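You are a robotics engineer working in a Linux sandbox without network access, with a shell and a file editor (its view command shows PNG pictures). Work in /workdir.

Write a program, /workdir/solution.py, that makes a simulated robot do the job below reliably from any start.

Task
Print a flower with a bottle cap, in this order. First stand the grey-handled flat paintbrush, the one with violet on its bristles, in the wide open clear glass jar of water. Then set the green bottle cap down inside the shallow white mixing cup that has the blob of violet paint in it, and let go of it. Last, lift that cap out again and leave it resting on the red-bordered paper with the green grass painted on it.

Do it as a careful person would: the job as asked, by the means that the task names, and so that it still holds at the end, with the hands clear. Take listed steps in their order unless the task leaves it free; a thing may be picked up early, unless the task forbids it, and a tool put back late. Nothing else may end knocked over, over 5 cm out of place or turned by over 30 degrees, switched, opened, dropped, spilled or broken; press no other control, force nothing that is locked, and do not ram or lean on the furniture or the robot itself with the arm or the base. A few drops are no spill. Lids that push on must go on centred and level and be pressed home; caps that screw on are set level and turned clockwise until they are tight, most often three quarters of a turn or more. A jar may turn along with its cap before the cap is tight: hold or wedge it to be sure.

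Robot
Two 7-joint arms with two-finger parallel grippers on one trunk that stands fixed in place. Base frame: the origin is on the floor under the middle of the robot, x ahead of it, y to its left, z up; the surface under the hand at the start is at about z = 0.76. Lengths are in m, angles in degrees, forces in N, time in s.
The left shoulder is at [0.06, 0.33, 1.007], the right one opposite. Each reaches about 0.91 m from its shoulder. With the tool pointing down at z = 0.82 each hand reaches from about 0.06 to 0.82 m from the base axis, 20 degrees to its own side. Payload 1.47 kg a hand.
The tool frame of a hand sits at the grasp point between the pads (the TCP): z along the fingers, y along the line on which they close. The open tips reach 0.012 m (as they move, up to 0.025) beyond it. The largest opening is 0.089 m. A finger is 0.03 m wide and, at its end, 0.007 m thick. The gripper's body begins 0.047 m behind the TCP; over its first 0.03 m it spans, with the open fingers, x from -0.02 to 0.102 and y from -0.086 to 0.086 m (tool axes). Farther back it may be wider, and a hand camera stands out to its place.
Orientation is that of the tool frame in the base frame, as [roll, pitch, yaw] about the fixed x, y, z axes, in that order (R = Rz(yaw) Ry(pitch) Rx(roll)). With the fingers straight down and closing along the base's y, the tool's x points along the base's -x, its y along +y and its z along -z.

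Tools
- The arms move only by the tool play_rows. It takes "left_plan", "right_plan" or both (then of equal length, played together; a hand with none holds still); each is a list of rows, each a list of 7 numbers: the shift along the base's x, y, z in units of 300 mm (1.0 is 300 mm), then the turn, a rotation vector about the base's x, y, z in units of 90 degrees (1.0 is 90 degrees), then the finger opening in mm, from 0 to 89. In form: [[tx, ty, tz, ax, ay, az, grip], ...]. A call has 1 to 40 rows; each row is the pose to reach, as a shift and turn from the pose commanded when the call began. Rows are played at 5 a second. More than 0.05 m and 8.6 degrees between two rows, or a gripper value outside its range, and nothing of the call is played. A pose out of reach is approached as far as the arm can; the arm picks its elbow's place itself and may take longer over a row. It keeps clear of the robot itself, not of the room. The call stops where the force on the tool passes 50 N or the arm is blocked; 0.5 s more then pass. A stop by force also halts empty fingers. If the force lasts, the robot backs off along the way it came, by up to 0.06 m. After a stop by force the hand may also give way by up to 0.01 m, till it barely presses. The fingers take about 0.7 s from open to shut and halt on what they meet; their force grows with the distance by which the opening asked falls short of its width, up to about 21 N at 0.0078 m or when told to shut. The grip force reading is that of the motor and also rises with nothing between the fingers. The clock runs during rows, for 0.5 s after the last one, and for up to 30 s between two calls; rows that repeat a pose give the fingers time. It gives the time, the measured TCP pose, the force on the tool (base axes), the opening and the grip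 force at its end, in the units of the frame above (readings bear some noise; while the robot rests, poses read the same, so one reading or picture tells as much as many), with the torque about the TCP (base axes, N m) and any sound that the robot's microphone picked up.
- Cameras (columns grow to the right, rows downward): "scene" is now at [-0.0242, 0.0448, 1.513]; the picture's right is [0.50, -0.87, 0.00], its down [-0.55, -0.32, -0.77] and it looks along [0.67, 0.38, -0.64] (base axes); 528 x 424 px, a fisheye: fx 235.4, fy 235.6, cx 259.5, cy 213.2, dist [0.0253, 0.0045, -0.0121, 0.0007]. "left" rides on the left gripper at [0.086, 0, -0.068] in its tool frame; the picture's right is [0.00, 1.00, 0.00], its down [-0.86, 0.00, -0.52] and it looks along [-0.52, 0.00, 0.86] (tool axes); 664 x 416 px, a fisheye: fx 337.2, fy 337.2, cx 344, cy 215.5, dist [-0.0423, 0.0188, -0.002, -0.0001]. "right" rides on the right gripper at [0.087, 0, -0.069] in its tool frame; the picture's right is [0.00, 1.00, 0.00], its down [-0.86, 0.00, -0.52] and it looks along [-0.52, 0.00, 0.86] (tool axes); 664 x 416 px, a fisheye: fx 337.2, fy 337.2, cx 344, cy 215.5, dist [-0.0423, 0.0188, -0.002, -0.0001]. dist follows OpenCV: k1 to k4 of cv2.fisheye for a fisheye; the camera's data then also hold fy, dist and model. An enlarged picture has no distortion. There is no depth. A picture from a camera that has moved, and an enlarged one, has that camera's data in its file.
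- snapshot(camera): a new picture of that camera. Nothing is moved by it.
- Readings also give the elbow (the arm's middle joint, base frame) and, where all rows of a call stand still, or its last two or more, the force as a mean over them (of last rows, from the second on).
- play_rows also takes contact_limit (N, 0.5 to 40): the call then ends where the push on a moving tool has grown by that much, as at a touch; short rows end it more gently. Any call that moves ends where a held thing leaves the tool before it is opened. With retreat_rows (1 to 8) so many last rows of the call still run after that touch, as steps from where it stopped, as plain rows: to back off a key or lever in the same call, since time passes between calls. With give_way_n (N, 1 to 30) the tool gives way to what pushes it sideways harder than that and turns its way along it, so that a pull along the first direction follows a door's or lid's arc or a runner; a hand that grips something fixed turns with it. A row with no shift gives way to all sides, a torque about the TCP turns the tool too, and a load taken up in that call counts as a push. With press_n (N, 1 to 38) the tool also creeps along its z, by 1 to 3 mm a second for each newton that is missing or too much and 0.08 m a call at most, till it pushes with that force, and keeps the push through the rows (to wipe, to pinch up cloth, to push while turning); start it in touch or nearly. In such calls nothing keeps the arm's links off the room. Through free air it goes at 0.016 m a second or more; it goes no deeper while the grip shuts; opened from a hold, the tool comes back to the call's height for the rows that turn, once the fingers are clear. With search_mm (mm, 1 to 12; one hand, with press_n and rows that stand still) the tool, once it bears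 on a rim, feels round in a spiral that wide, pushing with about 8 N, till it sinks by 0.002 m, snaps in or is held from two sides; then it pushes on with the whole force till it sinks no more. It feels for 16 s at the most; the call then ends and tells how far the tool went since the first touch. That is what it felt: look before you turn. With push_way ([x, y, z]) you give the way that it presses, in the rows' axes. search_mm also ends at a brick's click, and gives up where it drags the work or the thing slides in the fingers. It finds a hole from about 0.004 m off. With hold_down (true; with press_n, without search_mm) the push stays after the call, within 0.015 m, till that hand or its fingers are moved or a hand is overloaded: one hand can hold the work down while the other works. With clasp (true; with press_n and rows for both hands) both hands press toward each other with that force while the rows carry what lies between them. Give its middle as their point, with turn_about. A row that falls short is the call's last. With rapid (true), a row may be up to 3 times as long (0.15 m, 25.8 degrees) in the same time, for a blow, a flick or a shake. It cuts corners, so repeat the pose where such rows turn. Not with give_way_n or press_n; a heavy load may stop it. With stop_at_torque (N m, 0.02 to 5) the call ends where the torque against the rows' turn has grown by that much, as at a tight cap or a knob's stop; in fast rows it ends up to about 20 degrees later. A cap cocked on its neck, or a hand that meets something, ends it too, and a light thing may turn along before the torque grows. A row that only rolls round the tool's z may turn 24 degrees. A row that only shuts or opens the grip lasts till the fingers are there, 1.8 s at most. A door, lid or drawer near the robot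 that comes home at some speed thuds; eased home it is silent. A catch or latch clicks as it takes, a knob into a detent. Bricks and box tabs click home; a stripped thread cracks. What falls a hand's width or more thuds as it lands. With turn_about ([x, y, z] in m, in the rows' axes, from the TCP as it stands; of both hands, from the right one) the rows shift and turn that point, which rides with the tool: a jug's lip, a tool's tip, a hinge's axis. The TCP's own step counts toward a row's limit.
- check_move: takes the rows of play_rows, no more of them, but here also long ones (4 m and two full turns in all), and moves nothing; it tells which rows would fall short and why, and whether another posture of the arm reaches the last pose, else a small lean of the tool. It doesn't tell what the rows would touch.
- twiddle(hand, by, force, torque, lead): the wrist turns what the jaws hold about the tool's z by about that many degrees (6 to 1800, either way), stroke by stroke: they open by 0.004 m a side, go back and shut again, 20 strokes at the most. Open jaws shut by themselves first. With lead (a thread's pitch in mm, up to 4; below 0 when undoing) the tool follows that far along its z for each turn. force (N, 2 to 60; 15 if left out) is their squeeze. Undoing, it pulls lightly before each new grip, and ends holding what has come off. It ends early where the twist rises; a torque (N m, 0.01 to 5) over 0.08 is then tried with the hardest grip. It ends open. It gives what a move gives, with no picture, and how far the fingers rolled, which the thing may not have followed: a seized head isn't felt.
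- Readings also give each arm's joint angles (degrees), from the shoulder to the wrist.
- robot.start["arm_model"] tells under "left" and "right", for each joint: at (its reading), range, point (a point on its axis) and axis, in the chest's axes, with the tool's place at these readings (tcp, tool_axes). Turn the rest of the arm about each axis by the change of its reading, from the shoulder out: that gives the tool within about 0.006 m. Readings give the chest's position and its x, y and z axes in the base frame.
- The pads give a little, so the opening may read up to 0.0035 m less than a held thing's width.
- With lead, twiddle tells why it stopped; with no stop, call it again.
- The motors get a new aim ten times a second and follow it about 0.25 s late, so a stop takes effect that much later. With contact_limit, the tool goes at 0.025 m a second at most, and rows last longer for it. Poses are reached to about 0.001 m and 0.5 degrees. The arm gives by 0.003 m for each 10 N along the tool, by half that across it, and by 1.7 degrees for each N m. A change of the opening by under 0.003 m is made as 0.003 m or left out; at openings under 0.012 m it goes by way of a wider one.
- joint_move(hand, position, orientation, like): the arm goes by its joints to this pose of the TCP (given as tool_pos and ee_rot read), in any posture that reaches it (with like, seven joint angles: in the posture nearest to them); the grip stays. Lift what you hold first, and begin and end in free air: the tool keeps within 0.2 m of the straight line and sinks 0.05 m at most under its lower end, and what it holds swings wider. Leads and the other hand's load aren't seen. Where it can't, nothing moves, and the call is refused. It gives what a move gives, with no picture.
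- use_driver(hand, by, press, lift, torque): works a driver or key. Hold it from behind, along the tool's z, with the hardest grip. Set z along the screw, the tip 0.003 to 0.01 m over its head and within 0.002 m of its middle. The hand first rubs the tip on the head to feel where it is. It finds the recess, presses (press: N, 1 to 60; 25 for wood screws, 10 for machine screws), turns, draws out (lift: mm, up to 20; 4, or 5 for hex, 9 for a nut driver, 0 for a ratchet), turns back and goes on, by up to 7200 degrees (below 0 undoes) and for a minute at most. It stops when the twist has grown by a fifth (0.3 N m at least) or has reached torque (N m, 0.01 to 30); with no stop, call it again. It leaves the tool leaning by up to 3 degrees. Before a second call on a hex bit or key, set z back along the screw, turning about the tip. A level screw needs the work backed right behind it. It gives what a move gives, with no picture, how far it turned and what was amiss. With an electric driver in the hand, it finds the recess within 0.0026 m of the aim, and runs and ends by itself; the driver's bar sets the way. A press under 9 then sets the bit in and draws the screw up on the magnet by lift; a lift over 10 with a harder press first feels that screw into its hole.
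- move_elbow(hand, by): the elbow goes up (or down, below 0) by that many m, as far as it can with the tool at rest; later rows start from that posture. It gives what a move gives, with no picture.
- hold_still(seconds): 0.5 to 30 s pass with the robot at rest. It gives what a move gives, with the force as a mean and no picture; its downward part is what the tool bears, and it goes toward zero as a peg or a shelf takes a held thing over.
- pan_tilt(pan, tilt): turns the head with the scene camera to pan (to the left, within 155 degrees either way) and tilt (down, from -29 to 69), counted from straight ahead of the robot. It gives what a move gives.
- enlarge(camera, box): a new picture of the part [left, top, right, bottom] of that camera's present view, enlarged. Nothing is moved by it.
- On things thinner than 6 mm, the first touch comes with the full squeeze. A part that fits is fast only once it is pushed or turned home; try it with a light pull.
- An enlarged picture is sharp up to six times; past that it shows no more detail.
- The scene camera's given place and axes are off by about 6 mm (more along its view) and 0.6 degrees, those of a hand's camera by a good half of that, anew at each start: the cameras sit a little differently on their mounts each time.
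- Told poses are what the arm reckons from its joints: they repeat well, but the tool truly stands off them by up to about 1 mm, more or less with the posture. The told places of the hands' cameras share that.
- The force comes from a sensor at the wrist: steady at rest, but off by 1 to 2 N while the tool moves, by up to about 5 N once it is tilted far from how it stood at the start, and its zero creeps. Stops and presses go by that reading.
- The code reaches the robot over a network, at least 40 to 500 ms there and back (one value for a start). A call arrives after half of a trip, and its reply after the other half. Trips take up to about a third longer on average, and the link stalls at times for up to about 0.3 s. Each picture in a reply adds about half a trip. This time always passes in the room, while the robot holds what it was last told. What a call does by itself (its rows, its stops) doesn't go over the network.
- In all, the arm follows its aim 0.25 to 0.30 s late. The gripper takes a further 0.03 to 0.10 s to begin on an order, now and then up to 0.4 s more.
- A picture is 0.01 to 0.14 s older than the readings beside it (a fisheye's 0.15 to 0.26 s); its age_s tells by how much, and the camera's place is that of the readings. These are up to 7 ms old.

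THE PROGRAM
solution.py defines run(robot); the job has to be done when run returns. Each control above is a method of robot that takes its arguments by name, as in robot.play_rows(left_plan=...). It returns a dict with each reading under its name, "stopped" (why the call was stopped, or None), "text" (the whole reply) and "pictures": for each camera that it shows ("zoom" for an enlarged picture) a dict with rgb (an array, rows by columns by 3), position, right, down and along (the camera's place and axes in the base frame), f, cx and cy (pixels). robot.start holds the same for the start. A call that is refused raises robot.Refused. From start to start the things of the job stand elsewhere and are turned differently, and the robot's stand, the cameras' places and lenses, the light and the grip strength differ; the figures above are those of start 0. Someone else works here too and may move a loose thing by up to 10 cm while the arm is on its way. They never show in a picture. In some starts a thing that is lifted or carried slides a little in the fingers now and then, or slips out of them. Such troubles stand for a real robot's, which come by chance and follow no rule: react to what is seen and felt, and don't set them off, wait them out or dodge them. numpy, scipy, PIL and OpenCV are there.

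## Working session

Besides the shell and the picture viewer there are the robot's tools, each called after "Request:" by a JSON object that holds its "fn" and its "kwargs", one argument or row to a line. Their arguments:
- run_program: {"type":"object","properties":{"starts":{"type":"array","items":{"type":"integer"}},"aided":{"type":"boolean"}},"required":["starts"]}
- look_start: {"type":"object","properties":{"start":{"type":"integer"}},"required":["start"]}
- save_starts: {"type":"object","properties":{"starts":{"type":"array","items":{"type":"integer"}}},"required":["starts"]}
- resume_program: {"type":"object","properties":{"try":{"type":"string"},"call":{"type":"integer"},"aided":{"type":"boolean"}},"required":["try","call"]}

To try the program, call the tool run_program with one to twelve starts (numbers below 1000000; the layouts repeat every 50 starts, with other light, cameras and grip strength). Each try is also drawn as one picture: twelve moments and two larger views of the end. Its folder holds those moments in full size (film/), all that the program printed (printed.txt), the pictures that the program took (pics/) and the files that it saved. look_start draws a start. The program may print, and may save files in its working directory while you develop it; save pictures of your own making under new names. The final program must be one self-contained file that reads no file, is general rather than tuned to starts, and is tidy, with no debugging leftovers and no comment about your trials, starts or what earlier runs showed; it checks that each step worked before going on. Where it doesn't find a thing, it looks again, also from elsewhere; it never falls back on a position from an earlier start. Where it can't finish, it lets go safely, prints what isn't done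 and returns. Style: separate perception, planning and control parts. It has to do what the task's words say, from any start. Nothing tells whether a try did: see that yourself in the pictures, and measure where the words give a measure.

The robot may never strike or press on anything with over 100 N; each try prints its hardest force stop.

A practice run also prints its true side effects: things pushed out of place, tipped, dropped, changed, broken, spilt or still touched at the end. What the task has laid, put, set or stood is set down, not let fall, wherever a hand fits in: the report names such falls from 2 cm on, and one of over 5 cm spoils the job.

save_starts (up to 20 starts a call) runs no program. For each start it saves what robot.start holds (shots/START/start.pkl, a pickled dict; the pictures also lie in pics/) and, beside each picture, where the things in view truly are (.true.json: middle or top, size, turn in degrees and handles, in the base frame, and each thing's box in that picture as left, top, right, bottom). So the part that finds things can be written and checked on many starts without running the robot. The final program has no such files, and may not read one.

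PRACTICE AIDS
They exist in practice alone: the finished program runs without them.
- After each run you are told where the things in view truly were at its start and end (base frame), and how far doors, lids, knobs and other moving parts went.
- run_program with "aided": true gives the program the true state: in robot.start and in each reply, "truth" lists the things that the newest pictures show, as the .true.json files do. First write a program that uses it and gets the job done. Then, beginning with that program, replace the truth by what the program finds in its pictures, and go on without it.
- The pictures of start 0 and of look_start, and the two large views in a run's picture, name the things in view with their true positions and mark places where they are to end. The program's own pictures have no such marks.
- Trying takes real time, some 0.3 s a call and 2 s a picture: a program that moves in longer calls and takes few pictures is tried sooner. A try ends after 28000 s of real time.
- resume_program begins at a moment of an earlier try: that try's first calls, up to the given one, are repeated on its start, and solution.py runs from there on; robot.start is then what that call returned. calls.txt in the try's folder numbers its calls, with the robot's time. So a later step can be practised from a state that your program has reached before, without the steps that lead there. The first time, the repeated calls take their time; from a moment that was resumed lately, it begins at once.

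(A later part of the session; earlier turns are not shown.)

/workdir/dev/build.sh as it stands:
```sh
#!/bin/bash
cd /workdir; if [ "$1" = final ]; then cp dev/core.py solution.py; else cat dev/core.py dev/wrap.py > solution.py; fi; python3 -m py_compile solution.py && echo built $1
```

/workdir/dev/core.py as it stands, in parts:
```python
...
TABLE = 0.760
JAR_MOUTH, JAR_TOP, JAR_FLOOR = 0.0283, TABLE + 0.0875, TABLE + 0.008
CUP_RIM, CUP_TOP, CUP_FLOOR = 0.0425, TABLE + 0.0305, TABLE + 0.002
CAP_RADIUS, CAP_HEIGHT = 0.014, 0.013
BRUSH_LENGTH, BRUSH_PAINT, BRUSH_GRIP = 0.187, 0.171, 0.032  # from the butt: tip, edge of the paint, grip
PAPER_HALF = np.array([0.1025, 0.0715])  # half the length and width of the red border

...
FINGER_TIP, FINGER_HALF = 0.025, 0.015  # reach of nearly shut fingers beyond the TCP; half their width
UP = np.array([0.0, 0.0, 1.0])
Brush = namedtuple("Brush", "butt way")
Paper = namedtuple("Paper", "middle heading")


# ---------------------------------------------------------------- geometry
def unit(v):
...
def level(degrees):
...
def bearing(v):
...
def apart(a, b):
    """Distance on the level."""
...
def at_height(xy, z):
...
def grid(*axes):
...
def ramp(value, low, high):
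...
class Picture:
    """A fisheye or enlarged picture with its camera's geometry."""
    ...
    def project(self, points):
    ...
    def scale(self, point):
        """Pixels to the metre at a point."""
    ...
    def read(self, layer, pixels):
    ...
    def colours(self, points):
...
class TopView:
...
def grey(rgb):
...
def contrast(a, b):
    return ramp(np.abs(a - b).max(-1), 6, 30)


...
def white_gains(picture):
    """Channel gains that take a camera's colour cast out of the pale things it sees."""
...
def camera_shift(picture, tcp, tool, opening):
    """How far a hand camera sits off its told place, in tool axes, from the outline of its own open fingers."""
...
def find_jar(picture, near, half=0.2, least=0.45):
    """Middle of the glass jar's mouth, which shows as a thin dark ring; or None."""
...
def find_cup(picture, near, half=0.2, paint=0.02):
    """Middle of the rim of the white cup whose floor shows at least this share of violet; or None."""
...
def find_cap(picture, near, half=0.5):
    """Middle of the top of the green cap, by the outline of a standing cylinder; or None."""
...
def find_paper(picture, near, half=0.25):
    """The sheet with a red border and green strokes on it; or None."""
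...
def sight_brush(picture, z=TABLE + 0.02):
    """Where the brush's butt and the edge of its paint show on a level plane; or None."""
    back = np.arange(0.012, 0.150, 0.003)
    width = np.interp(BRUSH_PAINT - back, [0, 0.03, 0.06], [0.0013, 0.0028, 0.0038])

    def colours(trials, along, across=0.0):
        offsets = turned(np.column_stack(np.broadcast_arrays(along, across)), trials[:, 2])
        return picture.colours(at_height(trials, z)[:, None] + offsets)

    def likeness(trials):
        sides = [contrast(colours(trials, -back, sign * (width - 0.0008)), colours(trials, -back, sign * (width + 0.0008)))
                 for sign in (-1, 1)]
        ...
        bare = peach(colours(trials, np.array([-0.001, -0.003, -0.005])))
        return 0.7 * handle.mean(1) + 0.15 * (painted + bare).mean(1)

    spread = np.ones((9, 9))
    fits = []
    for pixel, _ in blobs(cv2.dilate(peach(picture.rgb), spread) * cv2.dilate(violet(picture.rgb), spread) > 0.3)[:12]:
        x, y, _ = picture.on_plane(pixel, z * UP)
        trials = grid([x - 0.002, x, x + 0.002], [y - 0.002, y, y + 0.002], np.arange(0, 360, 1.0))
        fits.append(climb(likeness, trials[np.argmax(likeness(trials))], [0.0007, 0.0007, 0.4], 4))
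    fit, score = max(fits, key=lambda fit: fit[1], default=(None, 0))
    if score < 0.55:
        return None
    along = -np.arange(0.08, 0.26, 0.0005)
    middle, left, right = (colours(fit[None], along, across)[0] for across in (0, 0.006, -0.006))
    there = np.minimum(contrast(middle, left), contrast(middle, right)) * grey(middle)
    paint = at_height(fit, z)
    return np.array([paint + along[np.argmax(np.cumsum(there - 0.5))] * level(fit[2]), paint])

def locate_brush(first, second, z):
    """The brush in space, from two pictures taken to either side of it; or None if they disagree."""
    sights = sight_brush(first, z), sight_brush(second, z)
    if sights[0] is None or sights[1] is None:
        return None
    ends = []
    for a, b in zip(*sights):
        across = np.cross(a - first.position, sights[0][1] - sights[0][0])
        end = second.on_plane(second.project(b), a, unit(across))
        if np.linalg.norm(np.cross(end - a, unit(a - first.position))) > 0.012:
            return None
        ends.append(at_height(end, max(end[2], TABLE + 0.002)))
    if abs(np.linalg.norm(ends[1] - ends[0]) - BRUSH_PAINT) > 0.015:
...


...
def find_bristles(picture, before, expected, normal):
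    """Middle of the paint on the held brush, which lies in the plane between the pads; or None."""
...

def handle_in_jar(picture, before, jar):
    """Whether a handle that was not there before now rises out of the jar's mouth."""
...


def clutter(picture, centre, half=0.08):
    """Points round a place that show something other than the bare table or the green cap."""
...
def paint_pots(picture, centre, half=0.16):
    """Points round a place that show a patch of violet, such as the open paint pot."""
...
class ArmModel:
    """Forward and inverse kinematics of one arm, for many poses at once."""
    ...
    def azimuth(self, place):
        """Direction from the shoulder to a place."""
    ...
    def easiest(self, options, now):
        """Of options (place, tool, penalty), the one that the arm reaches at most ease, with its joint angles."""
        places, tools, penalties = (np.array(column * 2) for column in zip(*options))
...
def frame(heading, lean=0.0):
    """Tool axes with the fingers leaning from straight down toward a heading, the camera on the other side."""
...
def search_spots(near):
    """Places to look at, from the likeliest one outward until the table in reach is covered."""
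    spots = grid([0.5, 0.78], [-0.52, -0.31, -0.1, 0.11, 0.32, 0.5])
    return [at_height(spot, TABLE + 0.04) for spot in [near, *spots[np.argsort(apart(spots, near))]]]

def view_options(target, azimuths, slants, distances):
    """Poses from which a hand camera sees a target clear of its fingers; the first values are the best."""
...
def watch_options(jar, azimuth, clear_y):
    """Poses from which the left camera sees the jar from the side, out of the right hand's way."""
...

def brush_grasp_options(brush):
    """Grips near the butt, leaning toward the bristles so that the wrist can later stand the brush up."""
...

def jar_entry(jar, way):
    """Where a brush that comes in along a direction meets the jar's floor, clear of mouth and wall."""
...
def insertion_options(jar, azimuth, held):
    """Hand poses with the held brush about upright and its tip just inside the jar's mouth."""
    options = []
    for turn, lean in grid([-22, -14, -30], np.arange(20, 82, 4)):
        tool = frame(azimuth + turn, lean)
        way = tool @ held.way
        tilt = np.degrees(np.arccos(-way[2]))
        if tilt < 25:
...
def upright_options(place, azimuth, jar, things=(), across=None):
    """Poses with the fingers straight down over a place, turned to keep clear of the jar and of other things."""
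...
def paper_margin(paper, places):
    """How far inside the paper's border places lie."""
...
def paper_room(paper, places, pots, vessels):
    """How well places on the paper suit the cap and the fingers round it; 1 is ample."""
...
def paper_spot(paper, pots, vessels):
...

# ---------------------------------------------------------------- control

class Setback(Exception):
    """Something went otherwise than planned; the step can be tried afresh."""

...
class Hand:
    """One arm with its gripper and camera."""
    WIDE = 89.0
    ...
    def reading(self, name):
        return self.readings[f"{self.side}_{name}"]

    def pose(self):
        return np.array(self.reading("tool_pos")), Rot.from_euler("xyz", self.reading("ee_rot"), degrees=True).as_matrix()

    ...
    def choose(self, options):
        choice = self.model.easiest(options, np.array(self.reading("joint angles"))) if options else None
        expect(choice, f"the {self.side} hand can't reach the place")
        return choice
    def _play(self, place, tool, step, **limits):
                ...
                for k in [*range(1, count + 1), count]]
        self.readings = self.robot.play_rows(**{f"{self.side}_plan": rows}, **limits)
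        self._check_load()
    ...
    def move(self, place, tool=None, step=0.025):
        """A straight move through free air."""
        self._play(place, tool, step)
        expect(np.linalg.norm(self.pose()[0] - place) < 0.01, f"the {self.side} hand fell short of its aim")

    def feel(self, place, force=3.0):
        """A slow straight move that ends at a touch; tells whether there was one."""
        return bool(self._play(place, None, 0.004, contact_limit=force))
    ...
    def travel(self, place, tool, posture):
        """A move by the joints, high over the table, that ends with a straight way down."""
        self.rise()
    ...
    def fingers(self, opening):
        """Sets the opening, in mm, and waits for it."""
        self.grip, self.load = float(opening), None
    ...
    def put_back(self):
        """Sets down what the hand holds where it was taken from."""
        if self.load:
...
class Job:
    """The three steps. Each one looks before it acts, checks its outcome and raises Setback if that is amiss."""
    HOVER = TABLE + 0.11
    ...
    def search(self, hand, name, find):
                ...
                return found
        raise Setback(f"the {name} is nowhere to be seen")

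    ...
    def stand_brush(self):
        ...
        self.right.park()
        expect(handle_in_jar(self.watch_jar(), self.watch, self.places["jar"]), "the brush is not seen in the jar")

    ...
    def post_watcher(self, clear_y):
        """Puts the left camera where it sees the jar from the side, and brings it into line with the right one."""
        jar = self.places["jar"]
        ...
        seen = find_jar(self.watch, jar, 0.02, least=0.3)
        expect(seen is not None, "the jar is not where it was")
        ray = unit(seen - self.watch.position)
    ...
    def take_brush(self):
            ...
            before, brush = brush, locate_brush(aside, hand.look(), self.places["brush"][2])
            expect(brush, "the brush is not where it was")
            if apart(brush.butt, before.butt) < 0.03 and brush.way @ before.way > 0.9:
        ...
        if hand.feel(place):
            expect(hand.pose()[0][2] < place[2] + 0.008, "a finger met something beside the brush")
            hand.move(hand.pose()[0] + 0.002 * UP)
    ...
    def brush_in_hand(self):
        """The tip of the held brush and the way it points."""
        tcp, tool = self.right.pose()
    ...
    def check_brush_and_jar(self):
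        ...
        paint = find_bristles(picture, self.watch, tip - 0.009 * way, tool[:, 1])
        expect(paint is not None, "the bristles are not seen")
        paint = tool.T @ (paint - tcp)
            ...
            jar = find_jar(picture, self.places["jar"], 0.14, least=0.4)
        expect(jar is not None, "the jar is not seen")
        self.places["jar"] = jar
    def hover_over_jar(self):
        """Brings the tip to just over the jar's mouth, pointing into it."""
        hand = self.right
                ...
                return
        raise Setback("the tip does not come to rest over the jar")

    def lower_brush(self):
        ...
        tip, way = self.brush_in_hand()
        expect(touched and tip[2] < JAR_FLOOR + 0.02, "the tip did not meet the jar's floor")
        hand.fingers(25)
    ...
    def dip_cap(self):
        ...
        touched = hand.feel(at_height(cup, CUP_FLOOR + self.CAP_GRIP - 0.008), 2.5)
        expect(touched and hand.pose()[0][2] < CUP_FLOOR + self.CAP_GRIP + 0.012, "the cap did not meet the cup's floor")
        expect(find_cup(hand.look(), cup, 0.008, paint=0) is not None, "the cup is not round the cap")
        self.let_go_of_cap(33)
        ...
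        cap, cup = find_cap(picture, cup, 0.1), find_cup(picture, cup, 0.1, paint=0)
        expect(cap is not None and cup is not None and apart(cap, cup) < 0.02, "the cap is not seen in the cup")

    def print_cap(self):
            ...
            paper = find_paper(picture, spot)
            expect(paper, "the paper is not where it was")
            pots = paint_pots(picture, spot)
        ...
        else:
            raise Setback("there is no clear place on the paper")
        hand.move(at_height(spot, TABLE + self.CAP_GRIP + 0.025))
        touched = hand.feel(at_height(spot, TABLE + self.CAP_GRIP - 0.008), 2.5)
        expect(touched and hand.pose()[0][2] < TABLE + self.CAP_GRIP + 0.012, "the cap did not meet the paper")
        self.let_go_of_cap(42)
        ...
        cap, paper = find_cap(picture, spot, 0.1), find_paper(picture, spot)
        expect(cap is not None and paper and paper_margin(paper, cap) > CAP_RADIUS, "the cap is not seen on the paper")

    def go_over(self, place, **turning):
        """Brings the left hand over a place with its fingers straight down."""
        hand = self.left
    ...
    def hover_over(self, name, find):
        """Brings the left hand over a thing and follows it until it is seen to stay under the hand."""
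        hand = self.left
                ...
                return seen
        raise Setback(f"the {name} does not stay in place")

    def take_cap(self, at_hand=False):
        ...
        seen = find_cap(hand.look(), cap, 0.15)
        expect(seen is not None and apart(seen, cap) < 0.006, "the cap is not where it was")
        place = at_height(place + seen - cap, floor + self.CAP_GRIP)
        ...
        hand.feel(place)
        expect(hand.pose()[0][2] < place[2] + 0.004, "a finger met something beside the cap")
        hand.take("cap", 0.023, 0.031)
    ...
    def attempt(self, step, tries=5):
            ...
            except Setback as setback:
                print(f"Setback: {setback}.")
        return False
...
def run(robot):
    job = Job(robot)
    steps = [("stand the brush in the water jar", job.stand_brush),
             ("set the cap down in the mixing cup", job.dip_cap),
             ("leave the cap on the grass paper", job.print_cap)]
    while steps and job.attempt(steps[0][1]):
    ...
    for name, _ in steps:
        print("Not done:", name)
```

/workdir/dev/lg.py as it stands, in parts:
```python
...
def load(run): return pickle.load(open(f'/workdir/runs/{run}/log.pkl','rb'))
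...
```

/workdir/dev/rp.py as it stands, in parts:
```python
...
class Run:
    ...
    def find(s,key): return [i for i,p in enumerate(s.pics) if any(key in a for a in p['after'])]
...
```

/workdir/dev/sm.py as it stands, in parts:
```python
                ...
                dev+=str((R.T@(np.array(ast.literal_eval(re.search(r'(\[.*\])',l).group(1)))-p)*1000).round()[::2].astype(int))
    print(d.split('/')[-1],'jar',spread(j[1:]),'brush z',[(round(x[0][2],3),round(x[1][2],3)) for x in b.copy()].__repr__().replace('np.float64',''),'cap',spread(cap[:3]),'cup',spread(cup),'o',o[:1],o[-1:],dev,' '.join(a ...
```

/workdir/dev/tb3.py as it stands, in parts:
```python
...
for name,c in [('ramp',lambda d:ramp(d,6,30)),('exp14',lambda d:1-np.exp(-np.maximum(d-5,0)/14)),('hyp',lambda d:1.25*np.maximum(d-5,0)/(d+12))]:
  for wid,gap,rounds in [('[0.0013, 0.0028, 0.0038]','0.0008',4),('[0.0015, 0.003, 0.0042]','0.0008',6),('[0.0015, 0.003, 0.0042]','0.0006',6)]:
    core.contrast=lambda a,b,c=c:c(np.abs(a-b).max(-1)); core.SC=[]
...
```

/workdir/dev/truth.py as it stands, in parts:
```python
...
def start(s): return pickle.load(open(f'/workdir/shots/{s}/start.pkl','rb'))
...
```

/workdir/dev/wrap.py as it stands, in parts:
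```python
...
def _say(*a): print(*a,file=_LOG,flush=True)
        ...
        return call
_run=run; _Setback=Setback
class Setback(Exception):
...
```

```bash
cd /workdir/dev && python3 - <<'E'
s=open('core_v1.py').read()
def rep(a,b,n=1):
    global s
    assert s.count(a)==n,(s.count(a),a)
    s=s.replace(a,b)
def between(a,b,new):
    global s
    i=s.index(a); j=s.index(b,i) if b else len(s)
    s=s[:i]+new+s[j:]

rep('''Paper = namedtuple("Paper", "middle heading")
''','''Paper = namedtuple("Paper", "middle heading")
Load = namedtuple("Load", "name tip place tool")  # a held thing, its far end in tool axes, the pose it was taken at
''')
rep('''    return ramp(np.abs(a - b).max(-1), 6, 30)
''','''    return 1 - np.exp(-np.maximum(np.abs(a - b).max(-1) - 5, 0) / 14)
''')
rep('[0.0013, 0.0028, 0.0038]','[0.0015, 0.003, 0.0042]')
rep('[0.0007, 0.0007, 0.4], 4))','[0.0007, 0.0007, 0.4], 6))')
between('def handle_in_jar','def clutter','''def handle_in_jar(sights):
    """Whether the same grey handle rises out of the jar's mouth in each of several (picture, jar) pairs."""
    leans = grid(np.arange(0, 360, 4.0), np.radians(np.arange(10, 42, 2.0)), [0.018, 0.024], np.arange(-30, 31, 10))
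    way = level(leans[:, 0]) * np.sin(leans[:, 1:2]) + UP * np.cos(leans[:, 1:2])
    handle = (level(leans[:, 0] + leans[:, 3]) * leans[:, 2:3])[:, None] + way[:, None] * np.linspace(0, 0.065, 20)[:, None]
    scores = []
    for picture, jar in sights:
        aside = 0.0065 * unit(np.cross(way, jar - picture.position))[:, None]
        middle, left, right = (picture.colours(jar + handle + k * aside) for k in (0, 1, -1))
        scores.append((np.minimum(contrast(middle, left), contrast(middle, right)) * grey(middle)).mean(1))
    score = np.min(scores, 0).max()
    return score > 0.55


''')
rep('''    spots = grid([0.5, 0.78], [-0.52, -0.31, -0.1, 0.11, 0.32, 0.5])
''','''    spots = grid([0.5, 0.78], np.linspace(-0.46, 0.46, 5))
''')
between('def brush_grasp_options','def jar_entry','''def brush_view_options(brush):
    """Poses from which the hand camera looks down on the whole brush, from behind either end."""
    middle = brush.butt + brush.way * BRUSH_LENGTH / 2
    options = []
    for turn, slant in grid([0, 180], [45, 35, 25]):
        heading = bearing(brush.way) + turn
        place = middle + 0.1 * UP - (0.025 + 0.001 * slant) * level(heading)
        options.append((place, frame(heading - 180, -slant), turn / 36 + (45 - slant) / 6))
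    return options


def brush_grasp_options(brush, jar):
    """Grips near the butt, leaning toward the bristles so that the wrist can later stand the brush up."""
    point = brush.butt + BRUSH_GRIP * brush.way
    heading, pitch = bearing(brush.way), np.degrees(np.arcsin(-brush.way[2]))
    tools = [(frame(heading - 180, -np.clip(slant - pitch, -10, 55)), (45 - slant) / 6) for slant in (45, 35, 25, 12)]
    tools.append((frame(heading, np.clip(10 - pitch, -30, 12)), 6))
    options = []
    for tool, penalty in tools:
        lowest = -FINGER_TIP * tool[2, 2] + FINGER_HALF * abs(tool[2, 0])
        place = point - 0.008 * tool[:, 2]
        place -= tool[:, 2] * max(0, TABLE - 0.003 + lowest - place[2]) / -tool[2, 2]
        body = place + grid([-0.02, 0.04, 0.1], [-0.06, 0, 0.06], [-0.05, -0.11]) @ tool.T
        crowding = ramp(apart(body, jar), 0.07, 0.04) * (body[:, 2] < JAR_TOP + 0.02)
        options.append((place, tool, penalty + 20 * crowding.max()))
    return options


''')
rep('''        tool = frame(azimuth + turn, lean)
        way = tool @ held.way
''','''        tool = frame(azimuth + turn, lean) if held.way[0] > 0 else frame(azimuth - turn + 180, -lean)
        way = tool @ held.way
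''')
between('# ---------------------------------------------------------------- control',None,open('/dev/stdin').read() if False else '@@CONTROL@@')
open('head.py','w').write(s.replace('@@CONTROL@@',''))
E
cat > control.py <<'E'
# ---------------------------------------------------------------- control

class Setback(Exception):
    """Something went otherwise than planned; the step can be tried afresh."""


def expect(condition, trouble):
    if not condition:
        raise Setback(trouble)


class Hand:
    """One arm with its gripper and camera."""
    WIDE = 89.0

    def __init__(self, robot, side):
        self.robot, self.side = robot, side
        self.readings = robot.start
        self.model = ArmModel(robot.start, side)
        self.outward = np.sign(self.model.points[0, 1])
        self.grip = self.WIDE
        self.load = None
        self.first_pose = self.pose()
        self.first_picture = Picture(robot.start["pictures"][side])
        self.gains = white_gains(self.first_picture)
        self.shift = camera_shift(self.first_picture, *self.first_pose, self.reading("opening"))

    def reading(self, name):
        return self.readings[f"{self.side}_{name}"]

    def pose(self):
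        tool = Rot.from_euler("xyz", self.reading("ee_rot"), degrees=True).as_matrix()
        return np.array(self.reading("tool_pos")), tool

    def look(self):
        return self._picture(self.robot.snapshot(camera=self.side)["pictures"][self.side])

    def zoom(self, target, radius):
        (tcp, tool), (first_tcp, first_tool) = self.pose(), self.first_pose
        target = first_tcp + first_tool @ tool.T @ (target - tcp)
        pixel, size = self.first_picture.project(target), radius * self.first_picture.scale(target)
        limit = np.array(self.first_picture.rgb.shape[1::-1])
        box = [*np.clip(pixel - size, 0, limit - 40), *np.clip(pixel + size, 40, limit)]
        return self._picture(self.robot.enlarge(camera=self.side, box=[int(v) for v in box])["pictures"]["zoom"])

    def _picture(self, data):
        return Picture(data, self.pose()[1] @ self.shift, self.gains)

    def choose(self, options):
        choice = self.model.easiest(options, np.array(self.reading("joint angles"))) if options else None
        expect(choice, f"the {self.side} hand can't reach the place")
        return choice

    def _play(self, place, tool, step, **limits):
        tcp, now = self.pose()
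        shift = place - tcp
        turn = np.zeros(3) if tool is None else Rot.from_matrix(tool @ now.T).as_rotvec(degrees=True)
        count = int(np.clip(np.ceil(max(np.linalg.norm(shift) / step, np.linalg.norm(turn) / 7.5)), 1, 39))
        rows = [[*map(float, shift * k / count / 0.3), *map(float, turn * k / count / 90), self.grip]
                for k in [*range(1, count + 1), count]]
        self.readings = self.robot.play_rows(**{f"{self.side}_plan": rows}, **limits)
        self._check_load()
        return self.readings["stopped"]

    def _check_load(self):
        if self.load and self.reading("opening") < 0.002:
            name, self.load = self.load.name, None
            raise Setback(f"the {name} has slipped out of the fingers")

    def move(self, place, tool=None, step=0.025):
        """A straight move through free air."""
        self._play(place, tool, step)
        expect(np.linalg.norm(self.pose()[0] - place) < 0.01, f"the {self.side} hand fell short of its aim")

    def feel(self, place, force=3.0):
        """A slow straight move that ends at a touch; tells whether there was one."""
        return bool(self._play(place, None, 0.004, contact_limit=force))

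    def cruise_height(self, tool):
        """Height of the TCP at which the hand and its load pass over everything on the table."""
        hang = -(tool @ self.load.tip)[2] if self.load else 0.0
        return TABLE + max(0.22, 0.15 + hang)

    def rise(self, height=None):
        tcp, tool = self.pose()
        height = height or self.cruise_height(tool)
        if tcp[2] < height - 0.01:
            self._play(at_height(tcp, height), None, 0.02)

    def travel(self, place, tool, posture):
        """A move by the joints, high over the table, that ends with a straight way down."""
        self.rise()
        above = at_height(place, max(place[2], self.cruise_height(tool)))
        try:
            self.readings = self.robot.joint_move(
                hand=self.side, position=above.tolist(), like=posture.tolist(),
                orientation=Rot.from_matrix(tool).as_euler("xyz", degrees=True).tolist())
            self._check_load()
        except self.robot.Refused:
            self.move(above, tool)
        if np.linalg.norm(self.pose()[0] - place) > 0.002:
            self.move(place, tool)

    def shift_to(self, place, tool, posture):
        """Goes straight to a pose close by, and by the joints to any other."""
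        tcp, now = self.pose()
        if np.linalg.norm(place - tcp) < 0.15 and Rot.from_matrix(tool @ now.T).magnitude() < np.radians(35):
            self.move(place, tool)
        else:
            self.travel(place, tool, posture)

    def fingers(self, opening):
        """Sets the opening, in mm, and waits for it."""
        self.grip, self.load = float(opening), None
        self.readings = self.robot.play_rows(**{f"{self.side}_plan": [[0.0] * 6 + [self.grip]] * 3})

    def take(self, name, least, most, tip):
        """Shuts the fingers on a thing of a width between two values; opens them again on anything else."""
        opening = self.grip
        self.fingers(0)
        if not least < self.reading("opening") < most:
            self.fingers(opening)
            raise Setback(f"the fingers did not close on the {name}")
        tcp, tool = self.pose()
        self.load = Load(name, tool.T @ (tip - tcp), tcp, tool)

    def park(self):
        place = np.array([0.36, 0.42 * self.outward, TABLE + 0.32])
        if np.linalg.norm(self.pose()[0] - place) > 0.01:
            self.travel(*self.choose([(place, frame(heading), 0) for heading in range(0, 360, 30)]))

    def put_back(self):
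        """Sets down what the hand holds where it was taken from."""
        if self.load:
            place, tool = self.load.place, self.load.tool
            self.travel(*self.choose([(place + 0.08 * UP, tool, 0)]))
            self.feel(place - 0.035 * UP)
            self.fingers(1000 * self.reading("opening") + 6)


class Job:
    """The three steps. Each one looks before it acts, checks its outcome and raises Setback if that is amiss."""
    HOVER = TABLE + 0.11
    CAP_GRIP = FINGER_TIP + 0.0035  # height of the TCP over the surface on which the gripped cap stands

    def __init__(self, robot):
        self.robot = robot
        self.left, self.right = Hand(robot, "left"), Hand(robot, "right")
        self.places = {}  # where each thing was seen last
        self.held_brush = None  # the brush in the right tool's axes
        self.watch = self.watch_shift = None  # the left camera's first picture of the jar, and its correction

    def search(self, hand, name, find):
        """Looks over the table, spot by spot and then again from another side, until find gives a result."""
        if not hand.load and hand.grip < hand.WIDE:
            hand.rise()
            hand.fingers(hand.WIDE)
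        first = self.places.get(name, (0.66, 0.1 * hand.outward))
        for turn, spot in itertools.product((0, -50), search_spots(first)):
            azimuths = hand.model.azimuth(spot) + turn + np.array([0, -20, 20])
            try:
                view = hand.choose(view_options(spot, azimuths, [20, 32], [0.42, 0.5]))
            except Setback:
                continue
            hand.travel(*view)
            found = find(spot)
            if found is not None:
                return found
        raise Setback(f"the {name} is nowhere to be seen")

    # ---- the brush

    def stand_brush(self):
        hand = self.right
        self.left.park()
        self.locate_jar()
        if hand.load:
            hand.park()
        elif self.held_brush and self.brush_stands():
            return
        else:
            self.take_brush(self.locate_brush())
        self.post_watcher()
        self.hover_over_jar()
        self.lower_brush()
        self.left.park()
        expect(self.brush_stands(), "the brush is not seen in the jar")

    def view_jar(self, jar, turn=0, slants=(22, 32, 42)):
        """A close picture of the jar by the right camera, and where the jar is in it."""
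        hand = self.right
        azimuths = hand.model.azimuth(jar) + turn + np.array([0, -15, 15])
        distances = [0.38, 0.44] if hand.load else [0.3, 0.36]
        hand.travel(*hand.choose(view_options(jar, azimuths, slants, distances)))
        picture = hand.zoom(jar, 0.14)
        return picture, find_jar(picture, jar, 0.13)

    def locate_jar(self):
        def confirmed(spot):
            jar = find_jar(self.right.zoom(spot, 0.23), spot, 0.25, least=0.4)
            return None if jar is None else self.view_jar(jar)[1]

        self.places["jar"] = self.search(self.right, "jar", confirmed)

    def brush_stands(self):
        sights = [self.view_jar(self.places["jar"], turn, (35, 28, 42)) for turn in (-35, 35)]
        return all(jar is not None for _, jar in sights) and handle_in_jar(sights)

    def locate_brush(self):
        hand = self.right
        butt, paint = self.search(hand, "brush", lambda spot: sight_brush(hand.zoom(spot, 0.22)))
        way = unit(paint - butt)
        self.places["brush"] = paint - way * BRUSH_PAINT / 2
        place, tool, posture = hand.choose(brush_view_options(Brush(paint - way * BRUSH_PAINT, way)))
        hand.travel(place + tool @ [0, 0.07, 0] + 0.07 * UP, tool, posture)
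        aside = hand.look()
        hand.move(place, tool)
        brush = triangulate_brush(aside, hand.look(), paint[2])
        expect(brush, "the brush is not where it was")
        return brush

    def take_brush(self, brush):
        hand = self.right
        place, tool, posture = hand.choose(brush_grasp_options(brush, self.places["jar"]))
        hand.grip = 30.0
        hand.shift_to(place + 0.075 * UP, tool, posture)
        if hand.feel(place):
            expect(hand.pose()[0][2] < place[2] + 0.008, "a finger met something beside the brush")
            hand.move(hand.pose()[0] + 0.002 * UP)
        hand.take("brush", 0.003, 0.011, brush.butt + BRUSH_LENGTH * brush.way)
        tcp, tool = hand.pose()
        flat = np.array([1, 0, 1])
        self.held_brush = Brush(tool.T @ (brush.butt - tcp) * flat, unit(tool.T @ brush.way * flat))
        hand.move(tcp + 0.05 * UP, step=0.012)

    def brush_in_hand(self):
        """The tip of the held brush and the way it points."""
        tcp, tool = self.right.pose()
        return tcp + tool @ (self.held_brush.butt + BRUSH_LENGTH * self.held_brush.way), tool @ self.held_brush.way

    def post_watcher(self):
        """Puts the left camera where it sees the jar from the side, and brings it into line with the right one."""
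        jar = self.places["jar"]
        if max(self.right.pose()[0][1], self.brush_in_hand()[0][1]) > 0.1:
            self.right.park()
        clear_y = max(self.right.pose()[0][1] + 0.22, self.brush_in_hand()[0][1] + 0.08, jar[1] + 0.2)
        self.left.travel(*self.left.choose(watch_options(jar, self.right.model.azimuth(jar), clear_y)))
        self.watch = self.left.zoom(jar + 0.02 * UP, 0.19)
        seen = find_jar(self.watch, jar, 0.02, least=0.3)
        expect(seen is not None, "the jar is not where it was")
        ray = unit(seen - self.watch.position)
        self.watch_shift = (jar - seen) - ((jar - seen) @ ray) * ray

    def watch_jar(self):
        """A picture of the jar by the left camera, and where the jar is in it."""
        known = self.places["jar"]
        picture = self.left.zoom(known + 0.02 * UP, 0.16)
        picture.position += self.watch_shift
        jar = find_jar(picture, known, 0.008, least=0.3)
        return picture, find_jar(picture, known, 0.14, least=0.4) if jar is None else jar

    def check_brush_and_jar(self):
        """Looks where the jar stands and how the brush sits in the fingers, and notes both."""
        picture, jar = self.watch_jar()
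        expect(jar is not None, "the jar is not seen")
        self.places["jar"] = jar
        (tcp, tool), (tip, way) = self.right.pose(), self.brush_in_hand()
        paint = find_bristles(picture, self.watch, tip - BRISTLES * way, tool[:, 1])
        expect(paint is not None, "the bristles are not seen")
        paint = tool.T @ (paint - tcp)
        way = unit(paint - self.held_brush.butt - BRUSH_GRIP * self.held_brush.way)
        self.held_brush = Brush(paint - (BRUSH_LENGTH - BRISTLES) * way, way)

    def hover_over_jar(self):
        """Brings the tip to just over the jar's mouth, pointing into it."""
        hand = self.right
        for _ in range(4):
            jar = self.places["jar"]
            place, tool, posture = hand.choose(insertion_options(jar, hand.model.azimuth(jar), self.held_brush))
            hand.travel(place - 0.09 * tool @ self.held_brush.way, tool, posture)
            self.check_brush_and_jar()
            if apart(jar, self.places["jar"]) > 0.015:
                continue
            tip, way = self.brush_in_hand()
            hand.move(hand.pose()[0] + jar_entry(self.places["jar"], way) - 0.16 * way - tip)
            hand.feel(hand.pose()[0] + 0.055 * way)
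            self.check_brush_and_jar()
            tip, way = self.brush_in_hand()
            if np.linalg.norm(np.cross(jar_entry(self.places["jar"], way) - tip, way)) < 0.008:
                return
        raise Setback("the tip does not come to rest over the jar")

    def lower_brush(self):
        hand, jar = self.right, self.places["jar"]
        tip, way = self.brush_in_hand()
        touched = hand.feel(hand.pose()[0] + jar_entry(jar, way) + 0.02 * way - tip)
        expect(touched and self.brush_in_hand()[0][2] < JAR_FLOOR + 0.02, "the tip did not meet the jar's floor")
        seen = self.watch_jar()[1]
        expect(seen is None or apart(seen, jar) < 0.02, "the jar is not round the brush")
        hand.fingers(25)
        tcp, tool = hand.pose()
        hand.move(tcp - 0.06 * tool[:, 2] + 0.04 * UP, step=0.015)

    # ---- the cap

    def dip_cap(self):
        hand = self.left
        self.right.park()
        if "cup" not in self.places:
            self.places["cup"] = self.search(hand, "cup", lambda spot: find_cup(hand.zoom(spot, 0.22), spot))
        if not hand.load:
            self.places["cap"] = self.search(hand, "cap", lambda spot: find_cap(hand.look(), spot))
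            self.take_cap()
        cup = self.hover_over("cup", find_cup)
        self.lower_cap(cup, CUP_FLOOR, CUP_TOP + 0.012, "the cap did not meet the cup's floor")
        expect(find_cup(hand.look(), cup, 0.008, paint=0) is not None, "the cup is not round the cap")
        self.let_go_of_cap(33)
        picture = hand.look()
        cap, cup = find_cap(picture, cup, 0.1), find_cup(picture, cup, 0.1, paint=0)
        expect(cap is not None and cup is not None and apart(cap, cup) < 0.02, "the cap is not seen in the cup")

    def print_cap(self):
        hand = self.left
        if not hand.load:
            self.take_cap()
        spot = self.hover_over_paper()
        self.lower_cap(spot, TABLE, TABLE + 0.04, "the cap did not meet the paper")
        self.let_go_of_cap(42)
        hand.rise(self.HOVER + 0.04)
        picture = hand.look()
        cap, paper = find_cap(picture, spot, 0.1), find_paper(picture, spot)
        expect(cap is not None and paper and paper_margin(paper, cap) > CAP_RADIUS, "the cap is not seen on the paper")

    def go_over(self, place, **turning):
        """Brings the left hand over a place with its fingers straight down."""
        hand, jar = self.left, self.places["jar"]
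        tcp, tool = hand.pose()
        choice = hand.choose(upright_options(at_height(place, self.HOVER), hand.model.azimuth(place), jar, **turning))
        clear_of_jar = apart(np.linspace(tcp, choice[0], 20), jar).min() > 0.14 or apart(tcp, place) < 0.03
        if tcp[2] < self.HOVER + 0.05 and tool[2, 2] < -0.95 and clear_of_jar:
            hand.rise(self.HOVER)
            hand.move(*choice[:2])
        else:
            hand.travel(*choice)

    def hover_over(self, name, find):
        """Brings the left hand over a thing and follows it until it is seen to stay under the hand."""
        hand = self.left
        for _ in range(5):
            aim = self.places[name]
            self.go_over(aim)
            seen = find(hand.look(), aim, 0.15)
            if seen is None:
                seen = self.search(hand, name, lambda spot: find(hand.look(), spot))
            self.places[name] = seen
            if apart(seen, aim) < 0.008 and hand.pose()[0][2] < self.HOVER + 0.01:
                return seen
        raise Setback(f"the {name} does not stay in place")

    def hover_over_paper(self):
        """Brings the left hand over a clear place well inside the paper's border."""
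        hand = self.left
        hand.rise(self.HOVER)
        paper = find_paper(hand.look(), hand.pose()[0])
        paper = paper or self.search(hand, "paper", lambda spot: find_paper(hand.zoom(spot, 0.22), spot))
        vessels = np.array([self.places["cup"], self.places["jar"]])
        spot = paper.middle
        for _ in range(5):
            self.go_over(spot)
            picture = hand.look()
            paper, pots = find_paper(picture, spot), paint_pots(picture, spot)
            expect(paper, "the paper is not where it was")
            best = paper_spot(paper, pots, vessels)
            here, there = paper_room(paper, np.array([spot, best]), pots, vessels)
            if here > 0.8 * there > 0.4:
                return spot
            spot = best
        raise Setback("there is no clear place on the paper")

    def take_cap(self):
        """Grips the cap by its wall, on the table or in the cup, with the fingers turned to where there is room."""
        hand = self.left
        hand.rise(self.HOVER)
        hand.grip = hand.WIDE
        cap = self.hover_over("cap", find_cap)
        picture = hand.look()
        cup = find_cup(picture, cap, 0.025, paint=0)
        if cup is None:
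            self.go_over(cap, things=clutter(picture, cap))
            place, floor, opening = cap, TABLE, 42.0
        else:
            offset = at_height(cap - cup, 0)
            self.go_over(cap, across=offset if apart(cap, cup) > 0.003 else None)
            along = hand.pose()[1][:, 0]
            place, floor, opening = cap - np.clip(offset @ along, -0.009, 0.009) * along, CUP_FLOOR, 33.0
        seen = find_cap(hand.look(), cap, 0.15)
        expect(seen is not None and apart(seen, cap) < 0.006, "the cap is not where it was")
        place = at_height(place + seen - cap, floor + self.CAP_GRIP)
        hand.grip = opening
        hand.move(place + 0.045 * UP)
        hand.feel(place)
        expect(hand.pose()[0][2] < place[2] + 0.004, "a finger met something beside the cap")
        hand.take("cap", 0.023, 0.031, at_height(seen, floor))
        hand.move(hand.pose()[0] + 0.04 * UP, step=0.01)

    def lower_cap(self, place, floor, clear, trouble):
        """Lowers the cap, slowly from the height clear on, until it meets a floor."""
        hand = self.left
        hand.move(at_height(place, clear + self.CAP_GRIP))
        touched = hand.feel(at_height(place, floor + self.CAP_GRIP - 0.008), 2.5)
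        expect(touched and hand.pose()[0][2] < floor + self.CAP_GRIP + 0.012, trouble)

    def let_go_of_cap(self, opening):
        hand = self.left
        self.places["cap"] = hand.pose()[0]
        hand.fingers(opening)
        hand.move(at_height(self.places["cap"], self.HOVER), step=0.012)

    # ---- the whole

    def attempt(self, step, tries=5):
        for _ in range(tries):
            try:
                step()
                return True
            except (Setback, self.robot.Refused) as setback:
                print(f"Setback: {setback}.")
        return False

    def finish(self):
        for hand in (self.right, self.left):
            self.attempt(hand.put_back, 2)
            self.attempt(hand.park, 2)


def run(robot):
    job = Job(robot)
    steps = [("stand the brush in the water jar", job.stand_brush),
             ("set the cap down in the mixing cup", job.dip_cap),
             ("leave the cap on the grass paper", job.print_cap)]
    while steps and job.attempt(steps[0][1]):
        print("Done:", steps.pop(0)[0])
    job.finish()
    for name, _ in steps:
        print("Not done:", name)
E
cat head.py control.py > core.py && rm head.py control.py && python3 - <<'E'
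s=open('core.py').read()
s=s.replace('def locate_brush(first, second, z)','def triangulate_brush(first, second, z)')
s=s.replace('''PAPER_HALF = np''','''BRISTLES = 0.009  # from the tip to the middle of the paint
PAPER_HALF = np''',1)
open('core.py','w').write(s)
E
cat > reach.py <<'E'
import numpy as np, sys
from truth import *
import core
from core import *
d=start(0); M=ArmModel(d,'right'); now=np.array([20,10,0,100,0,60,0.]); jar=np.array([0.9,-0.45,JAR_TOP])
for (x,y) in [(0.45,-0.05),(0.6,-0.05),(0.6,-0.25),(0.72,-0.15),(0.8,-0.3),(0.85,-0.1),(0.55,0.1),(0.68,0.1)]:
    row='';row2=''
    for h in range(0,360,15):
        way=level(float(h)); b=Brush(np.array([x,y,TABLE+0.004])-way*0.09,way)
        c=M.easiest(brush_grasp_options(b,jar),now)
        row+='  --' if c is None else ' %s%2d'%('f' if (c[1].T@way)[0]<0 else ' ',round(np.degrees(np.arccos(-c[1][2,2]))))
        c=M.easiest(brush_view_options(b),now)
        row2+='  --' if c is None else ' %s%2d'%('f' if (c[1].T@way)[0]<0 else ' ',round(np.degrees(np.arccos(-c[1][2,2]))))
    print((x,y)); print(row); print(row2)
for jar in [(0.71,-0.04),(0.8,-0.2),(0.94,-0.23),(0.79,-0.445),(0.94,-0.4),(1.0,-0.25)]:
    jar=at_height(jar,JAR_TOP); out=[]
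    for s,f in ((45,1),(25,1),(12,1),(10,-1)):
        w=np.array([f*np.cos(np.radians(s)),0,np.sin(np.radians(s))]); held=Brush(np.array([0,0,0.008])-0.032*w,w)
        c=M.easiest(insertion_options(jar,M.azimuth(jar),held),now)
        out.append(None if c is None else (round(np.degrees(np.arccos(-c[1][2,2]))),c[2].round().astype(int).tolist()))
    print(jar[:2],out)
E
python3 reach.py
```

```text
(0.45, -0.05)
  45  12  12  12  45  45  45  45  45  45  45  45  45 f10 f10 f10 f10  45  45  45  45  45  45  45
  45  25  25  25  45  45  45  45  45  45  45  45  45  35 f25  35  35  45  45  45  45  45  45  45
(0.6, -0.05)
  45  25  25  25  45  45  45  45  45  35  25 f10 f10 f10 f10 f10 f10 f10  25  45  45  45  45  45
  45  25  35  35  45  45  45  45  45  35  25 f45 f45 f25 f35 f35 f45 f45  25  45  45  45  45  45
(0.6, -0.25)
  25  25  25  45  45  45  45  45  45  35 f10 f10 f10 f10 f10 f10  35  45  45  45  45  45  45  45
  25  25  35  45  45  45  45  45  45  35  25  25 f25 f25  25  25  35  45  45  45  45  45  45  45
(0.72, -0.15)
  25  25  25  45  45  45  45  35 f10  --  --  --  --  --  --  --  --  -- f10  35  45  45  45  45
  35  35  35  45  45  45  45  35 f45 f45 f45 f45 f35 f35 f35 f45 f45 f45 f45  35  45  45  45  45
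(0.8, -0.3)
  35  35  45  45  45  45  --  --  --  --  --  --  --  --  --  --  --  --  --  25  45  45  45  35
  35  35  45  45  45  45  -- f35 f45 f45 f45 f35 f35 f35 f45 f45 f45 f45  --  35  45  45  45  35
(0.85, -0.1)
  45  35  35  45  45  45  --  --  --  --  --  --  --  --  --  --  --  --  --  --  --  --  45  45
  45  45  45  45  45  45  --  --  --  -- f45 f45 f45 f45 f45 f45 f45 f45  --  --  --  --  45  45
(0.55, 0.1)
  45  45  25  25  25  45  45  45  45  45 f10 f10  --  --  --  --  --  -- f10 f10  25  45  45  45
  45  45  35  35  35  45  45  45  45  45  25 f45 f45 f45 f35 f35 f35 f45 f45 f45  25  45  45  45
(0.68, 0.1)
  45  35  35  35  45  45  45  45  --  --  --  --  --  --  --  --  --  --  --  --  --  --  45  45
  45  45  35  35  45  45  45  45  --  -- f45 f45 f45 f35 f35 f35 f45 f45 f45 f45  --  --  45  45
[ 0.71 -0.04] [(44, [32, 25, -5, 94, -44, 31, -113]), (64, [36, 24, -8, 100, -92, 29, -68]), (76, [38, 25, -7, 102, -114, 39, -47]), (72, [14, 28, 6, 97, 108, 34, -126])]
[ 0.8 -0.2] [(44, [19, 33, -6, 82, -39, 33, -119]), (64, [25, 31, -14, 90, -84, 26, -74]), (76, [26, 33, -12, 92, -109, 34, -50]), (72, [-2, 35, 10, 86, 101, 30, -121])]
[ 0.94 -0.23] [(52, [13, 60, -7, 44, -29, 32, -134]), (68, [19, 63, -20, 44, -52, 28, -100]), (80, [23, 65, -28, 46, -75, 26, -73]), (80, [-10, 67, 31, 43, 69, 25, -104])]
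[ 0.79  -0.445] [(44, [1, 30, -7, 86, -39, 32, -117]), (64, [7, 29, -14, 93, -86, 26, -72]), (76, [8, 30, -12, 95, -110, 35, -49]), (72, [-19, 33, 7, 90, 104, 32, -123])]
[ 0.94 -0.4 ] [(52, [3, 58, -8, 46, -30, 31, -133]), (68, [9, 62, -21, 46, -53, 27, -98]), (80, [13, 64, -29, 48, -76, 25, -71]), (76, [-19, 72, 34, 36, 50, 24, -88])]
[ 1.   -0.25] [(64, [14, 67, -16, 39, -42, 23, -116]), (80, [17, 72, -30, 36, -70, 17, -78]), None, None]/workdir/dev/core.py:548: RuntimeWarning: invalid value encountered in arccos
  tilt = np.degrees(np.arccos(-way[2]))
```

```bash
cd /workdir/dev && python3 - <<'E'
s=open('core.py').read()
def rep(a,b,n=1):
    global s
    assert s.count(a)==n,(s.count(a),a)
    s=s.replace(a,b)
rep('''    tools.append((frame(heading, np.clip(10 - pitch, -30, 12)), 6))
''','''    tools += [(frame(heading, min(slant - pitch, 12)), 7 - slant / 8) for slant in (10, -5, -18)]
''')
rep("np.arange(20, 82, 4)","np.arange(20, 92, 4)")
rep("tilt = np.degrees(np.arccos(-way[2]))","tilt = np.degrees(np.arctan2(np.hypot(*way[:2]), -way[2]))")
open('core.py','w').write(s)
w=open('wrap.py').read()
w=w.replace('locate_brush','triangulate_brush')
w=w.replace("_run=run;","""_Hand=Hand
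class Hand(_Hand):
    def __init__(s,robot,side): super().__init__(robot,side); _say('shift',side,np.round(s.shift,5).tolist())
_run=run;""")
open('wrap.py','w').write(w)
m=open('sm.py').read().replace("locate_brush","triangulate_brush")
m=m.replace("print(d.split('/')[-1],'jar'","print(d.split('/')[-1],'n',sum(l[:1].isdigit() for l in L),'jar'")
open('sm.py','w').write(m)
E
python3 reach.py | head -24; ./build.sh; python3 -m pyflakes core.py 2>&1 | head
```

```text
(0.45, -0.05)
  45  12  12  12  45  45  45  45  45  45  45  45  45 f10 f10 f10 f10  45  45  45  45  45  45  45
  45  25  25  25  45  45  45  45  45  45  45  45  45  35 f25  35  35  45  45  45  45  45  45  45
(0.6, -0.05)
  45  25  25  25  45  45  45  45  45  35 f10 f10 f10 f10 f10 f10 f10 f10  25  45  45  45  45  45
  45  25  35  35  45  45  45  45  45  35  25 f45 f45 f25 f35 f35 f45 f45  25  45  45  45  45  45
(0.6, -0.25)
  25  25  25  45  45  45  45  45  45  35 f10 f10 f10 f10 f10 f10  35  45  45  45  45  45  45  45
  25  25  35  45  45  45  45  45  45  35  25  25 f25 f25  25  25  35  45  45  45  45  45  45  45
(0.72, -0.15)
  25  25  25  45  45  45  45  35 f10 f 5 f 5 f 5 f 5 f 5 f 5 f 5 f 5 f 5 f10  35  45  45  45  45
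  35  35  35  45  45  45  45  35 f45 f45 f45 f45 f35 f35 f35 f45 f45 f45 f45  35  45  45  45  45
(0.8, -0.3)
  35  35  45  45  45  45  --  -- f18 f18 f18 f18 f18 f18 f18 f18 f18  --  --  25  45  45  45  35
  35  35  45  45  45  45  -- f35 f45 f45 f45 f35 f35 f35 f45 f45 f45 f45  --  35  45  45  45  35
(0.85, -0.1)
  45  35  35  45  45  45  --  --  --  --  --  --  --  --  --  --  --  --  --  --  --  --  45  45
  45  45  45  45  45  45  --  --  --  -- f45 f45 f45 f45 f45 f45 f45 f45  --  --  --  --  45  45
(0.55, 0.1)
  45  45  25  25  25  45  45  45  45  45 f10 f10 f 5 f 5 f 5 f 5 f 5 f 5 f 5 f10  25  45  45  45
  45  45  35  35  35  45  45  45  45  45  25 f45 f45 f45 f35 f35 f35 f45 f45 f45  25  45  45  45
(0.68, 0.1)
  45  35  35  35  45  45  45  45  --  --  --  --  --  --  --  --  --  --  --  --  --  --  45  45
  45  45  35  35  45  45  45  45  --  -- f45 f45 f45 f35 f35 f35 f45 f45 f45 f45  --  --  45  45
built
python3.13: No module named pyflakes
```

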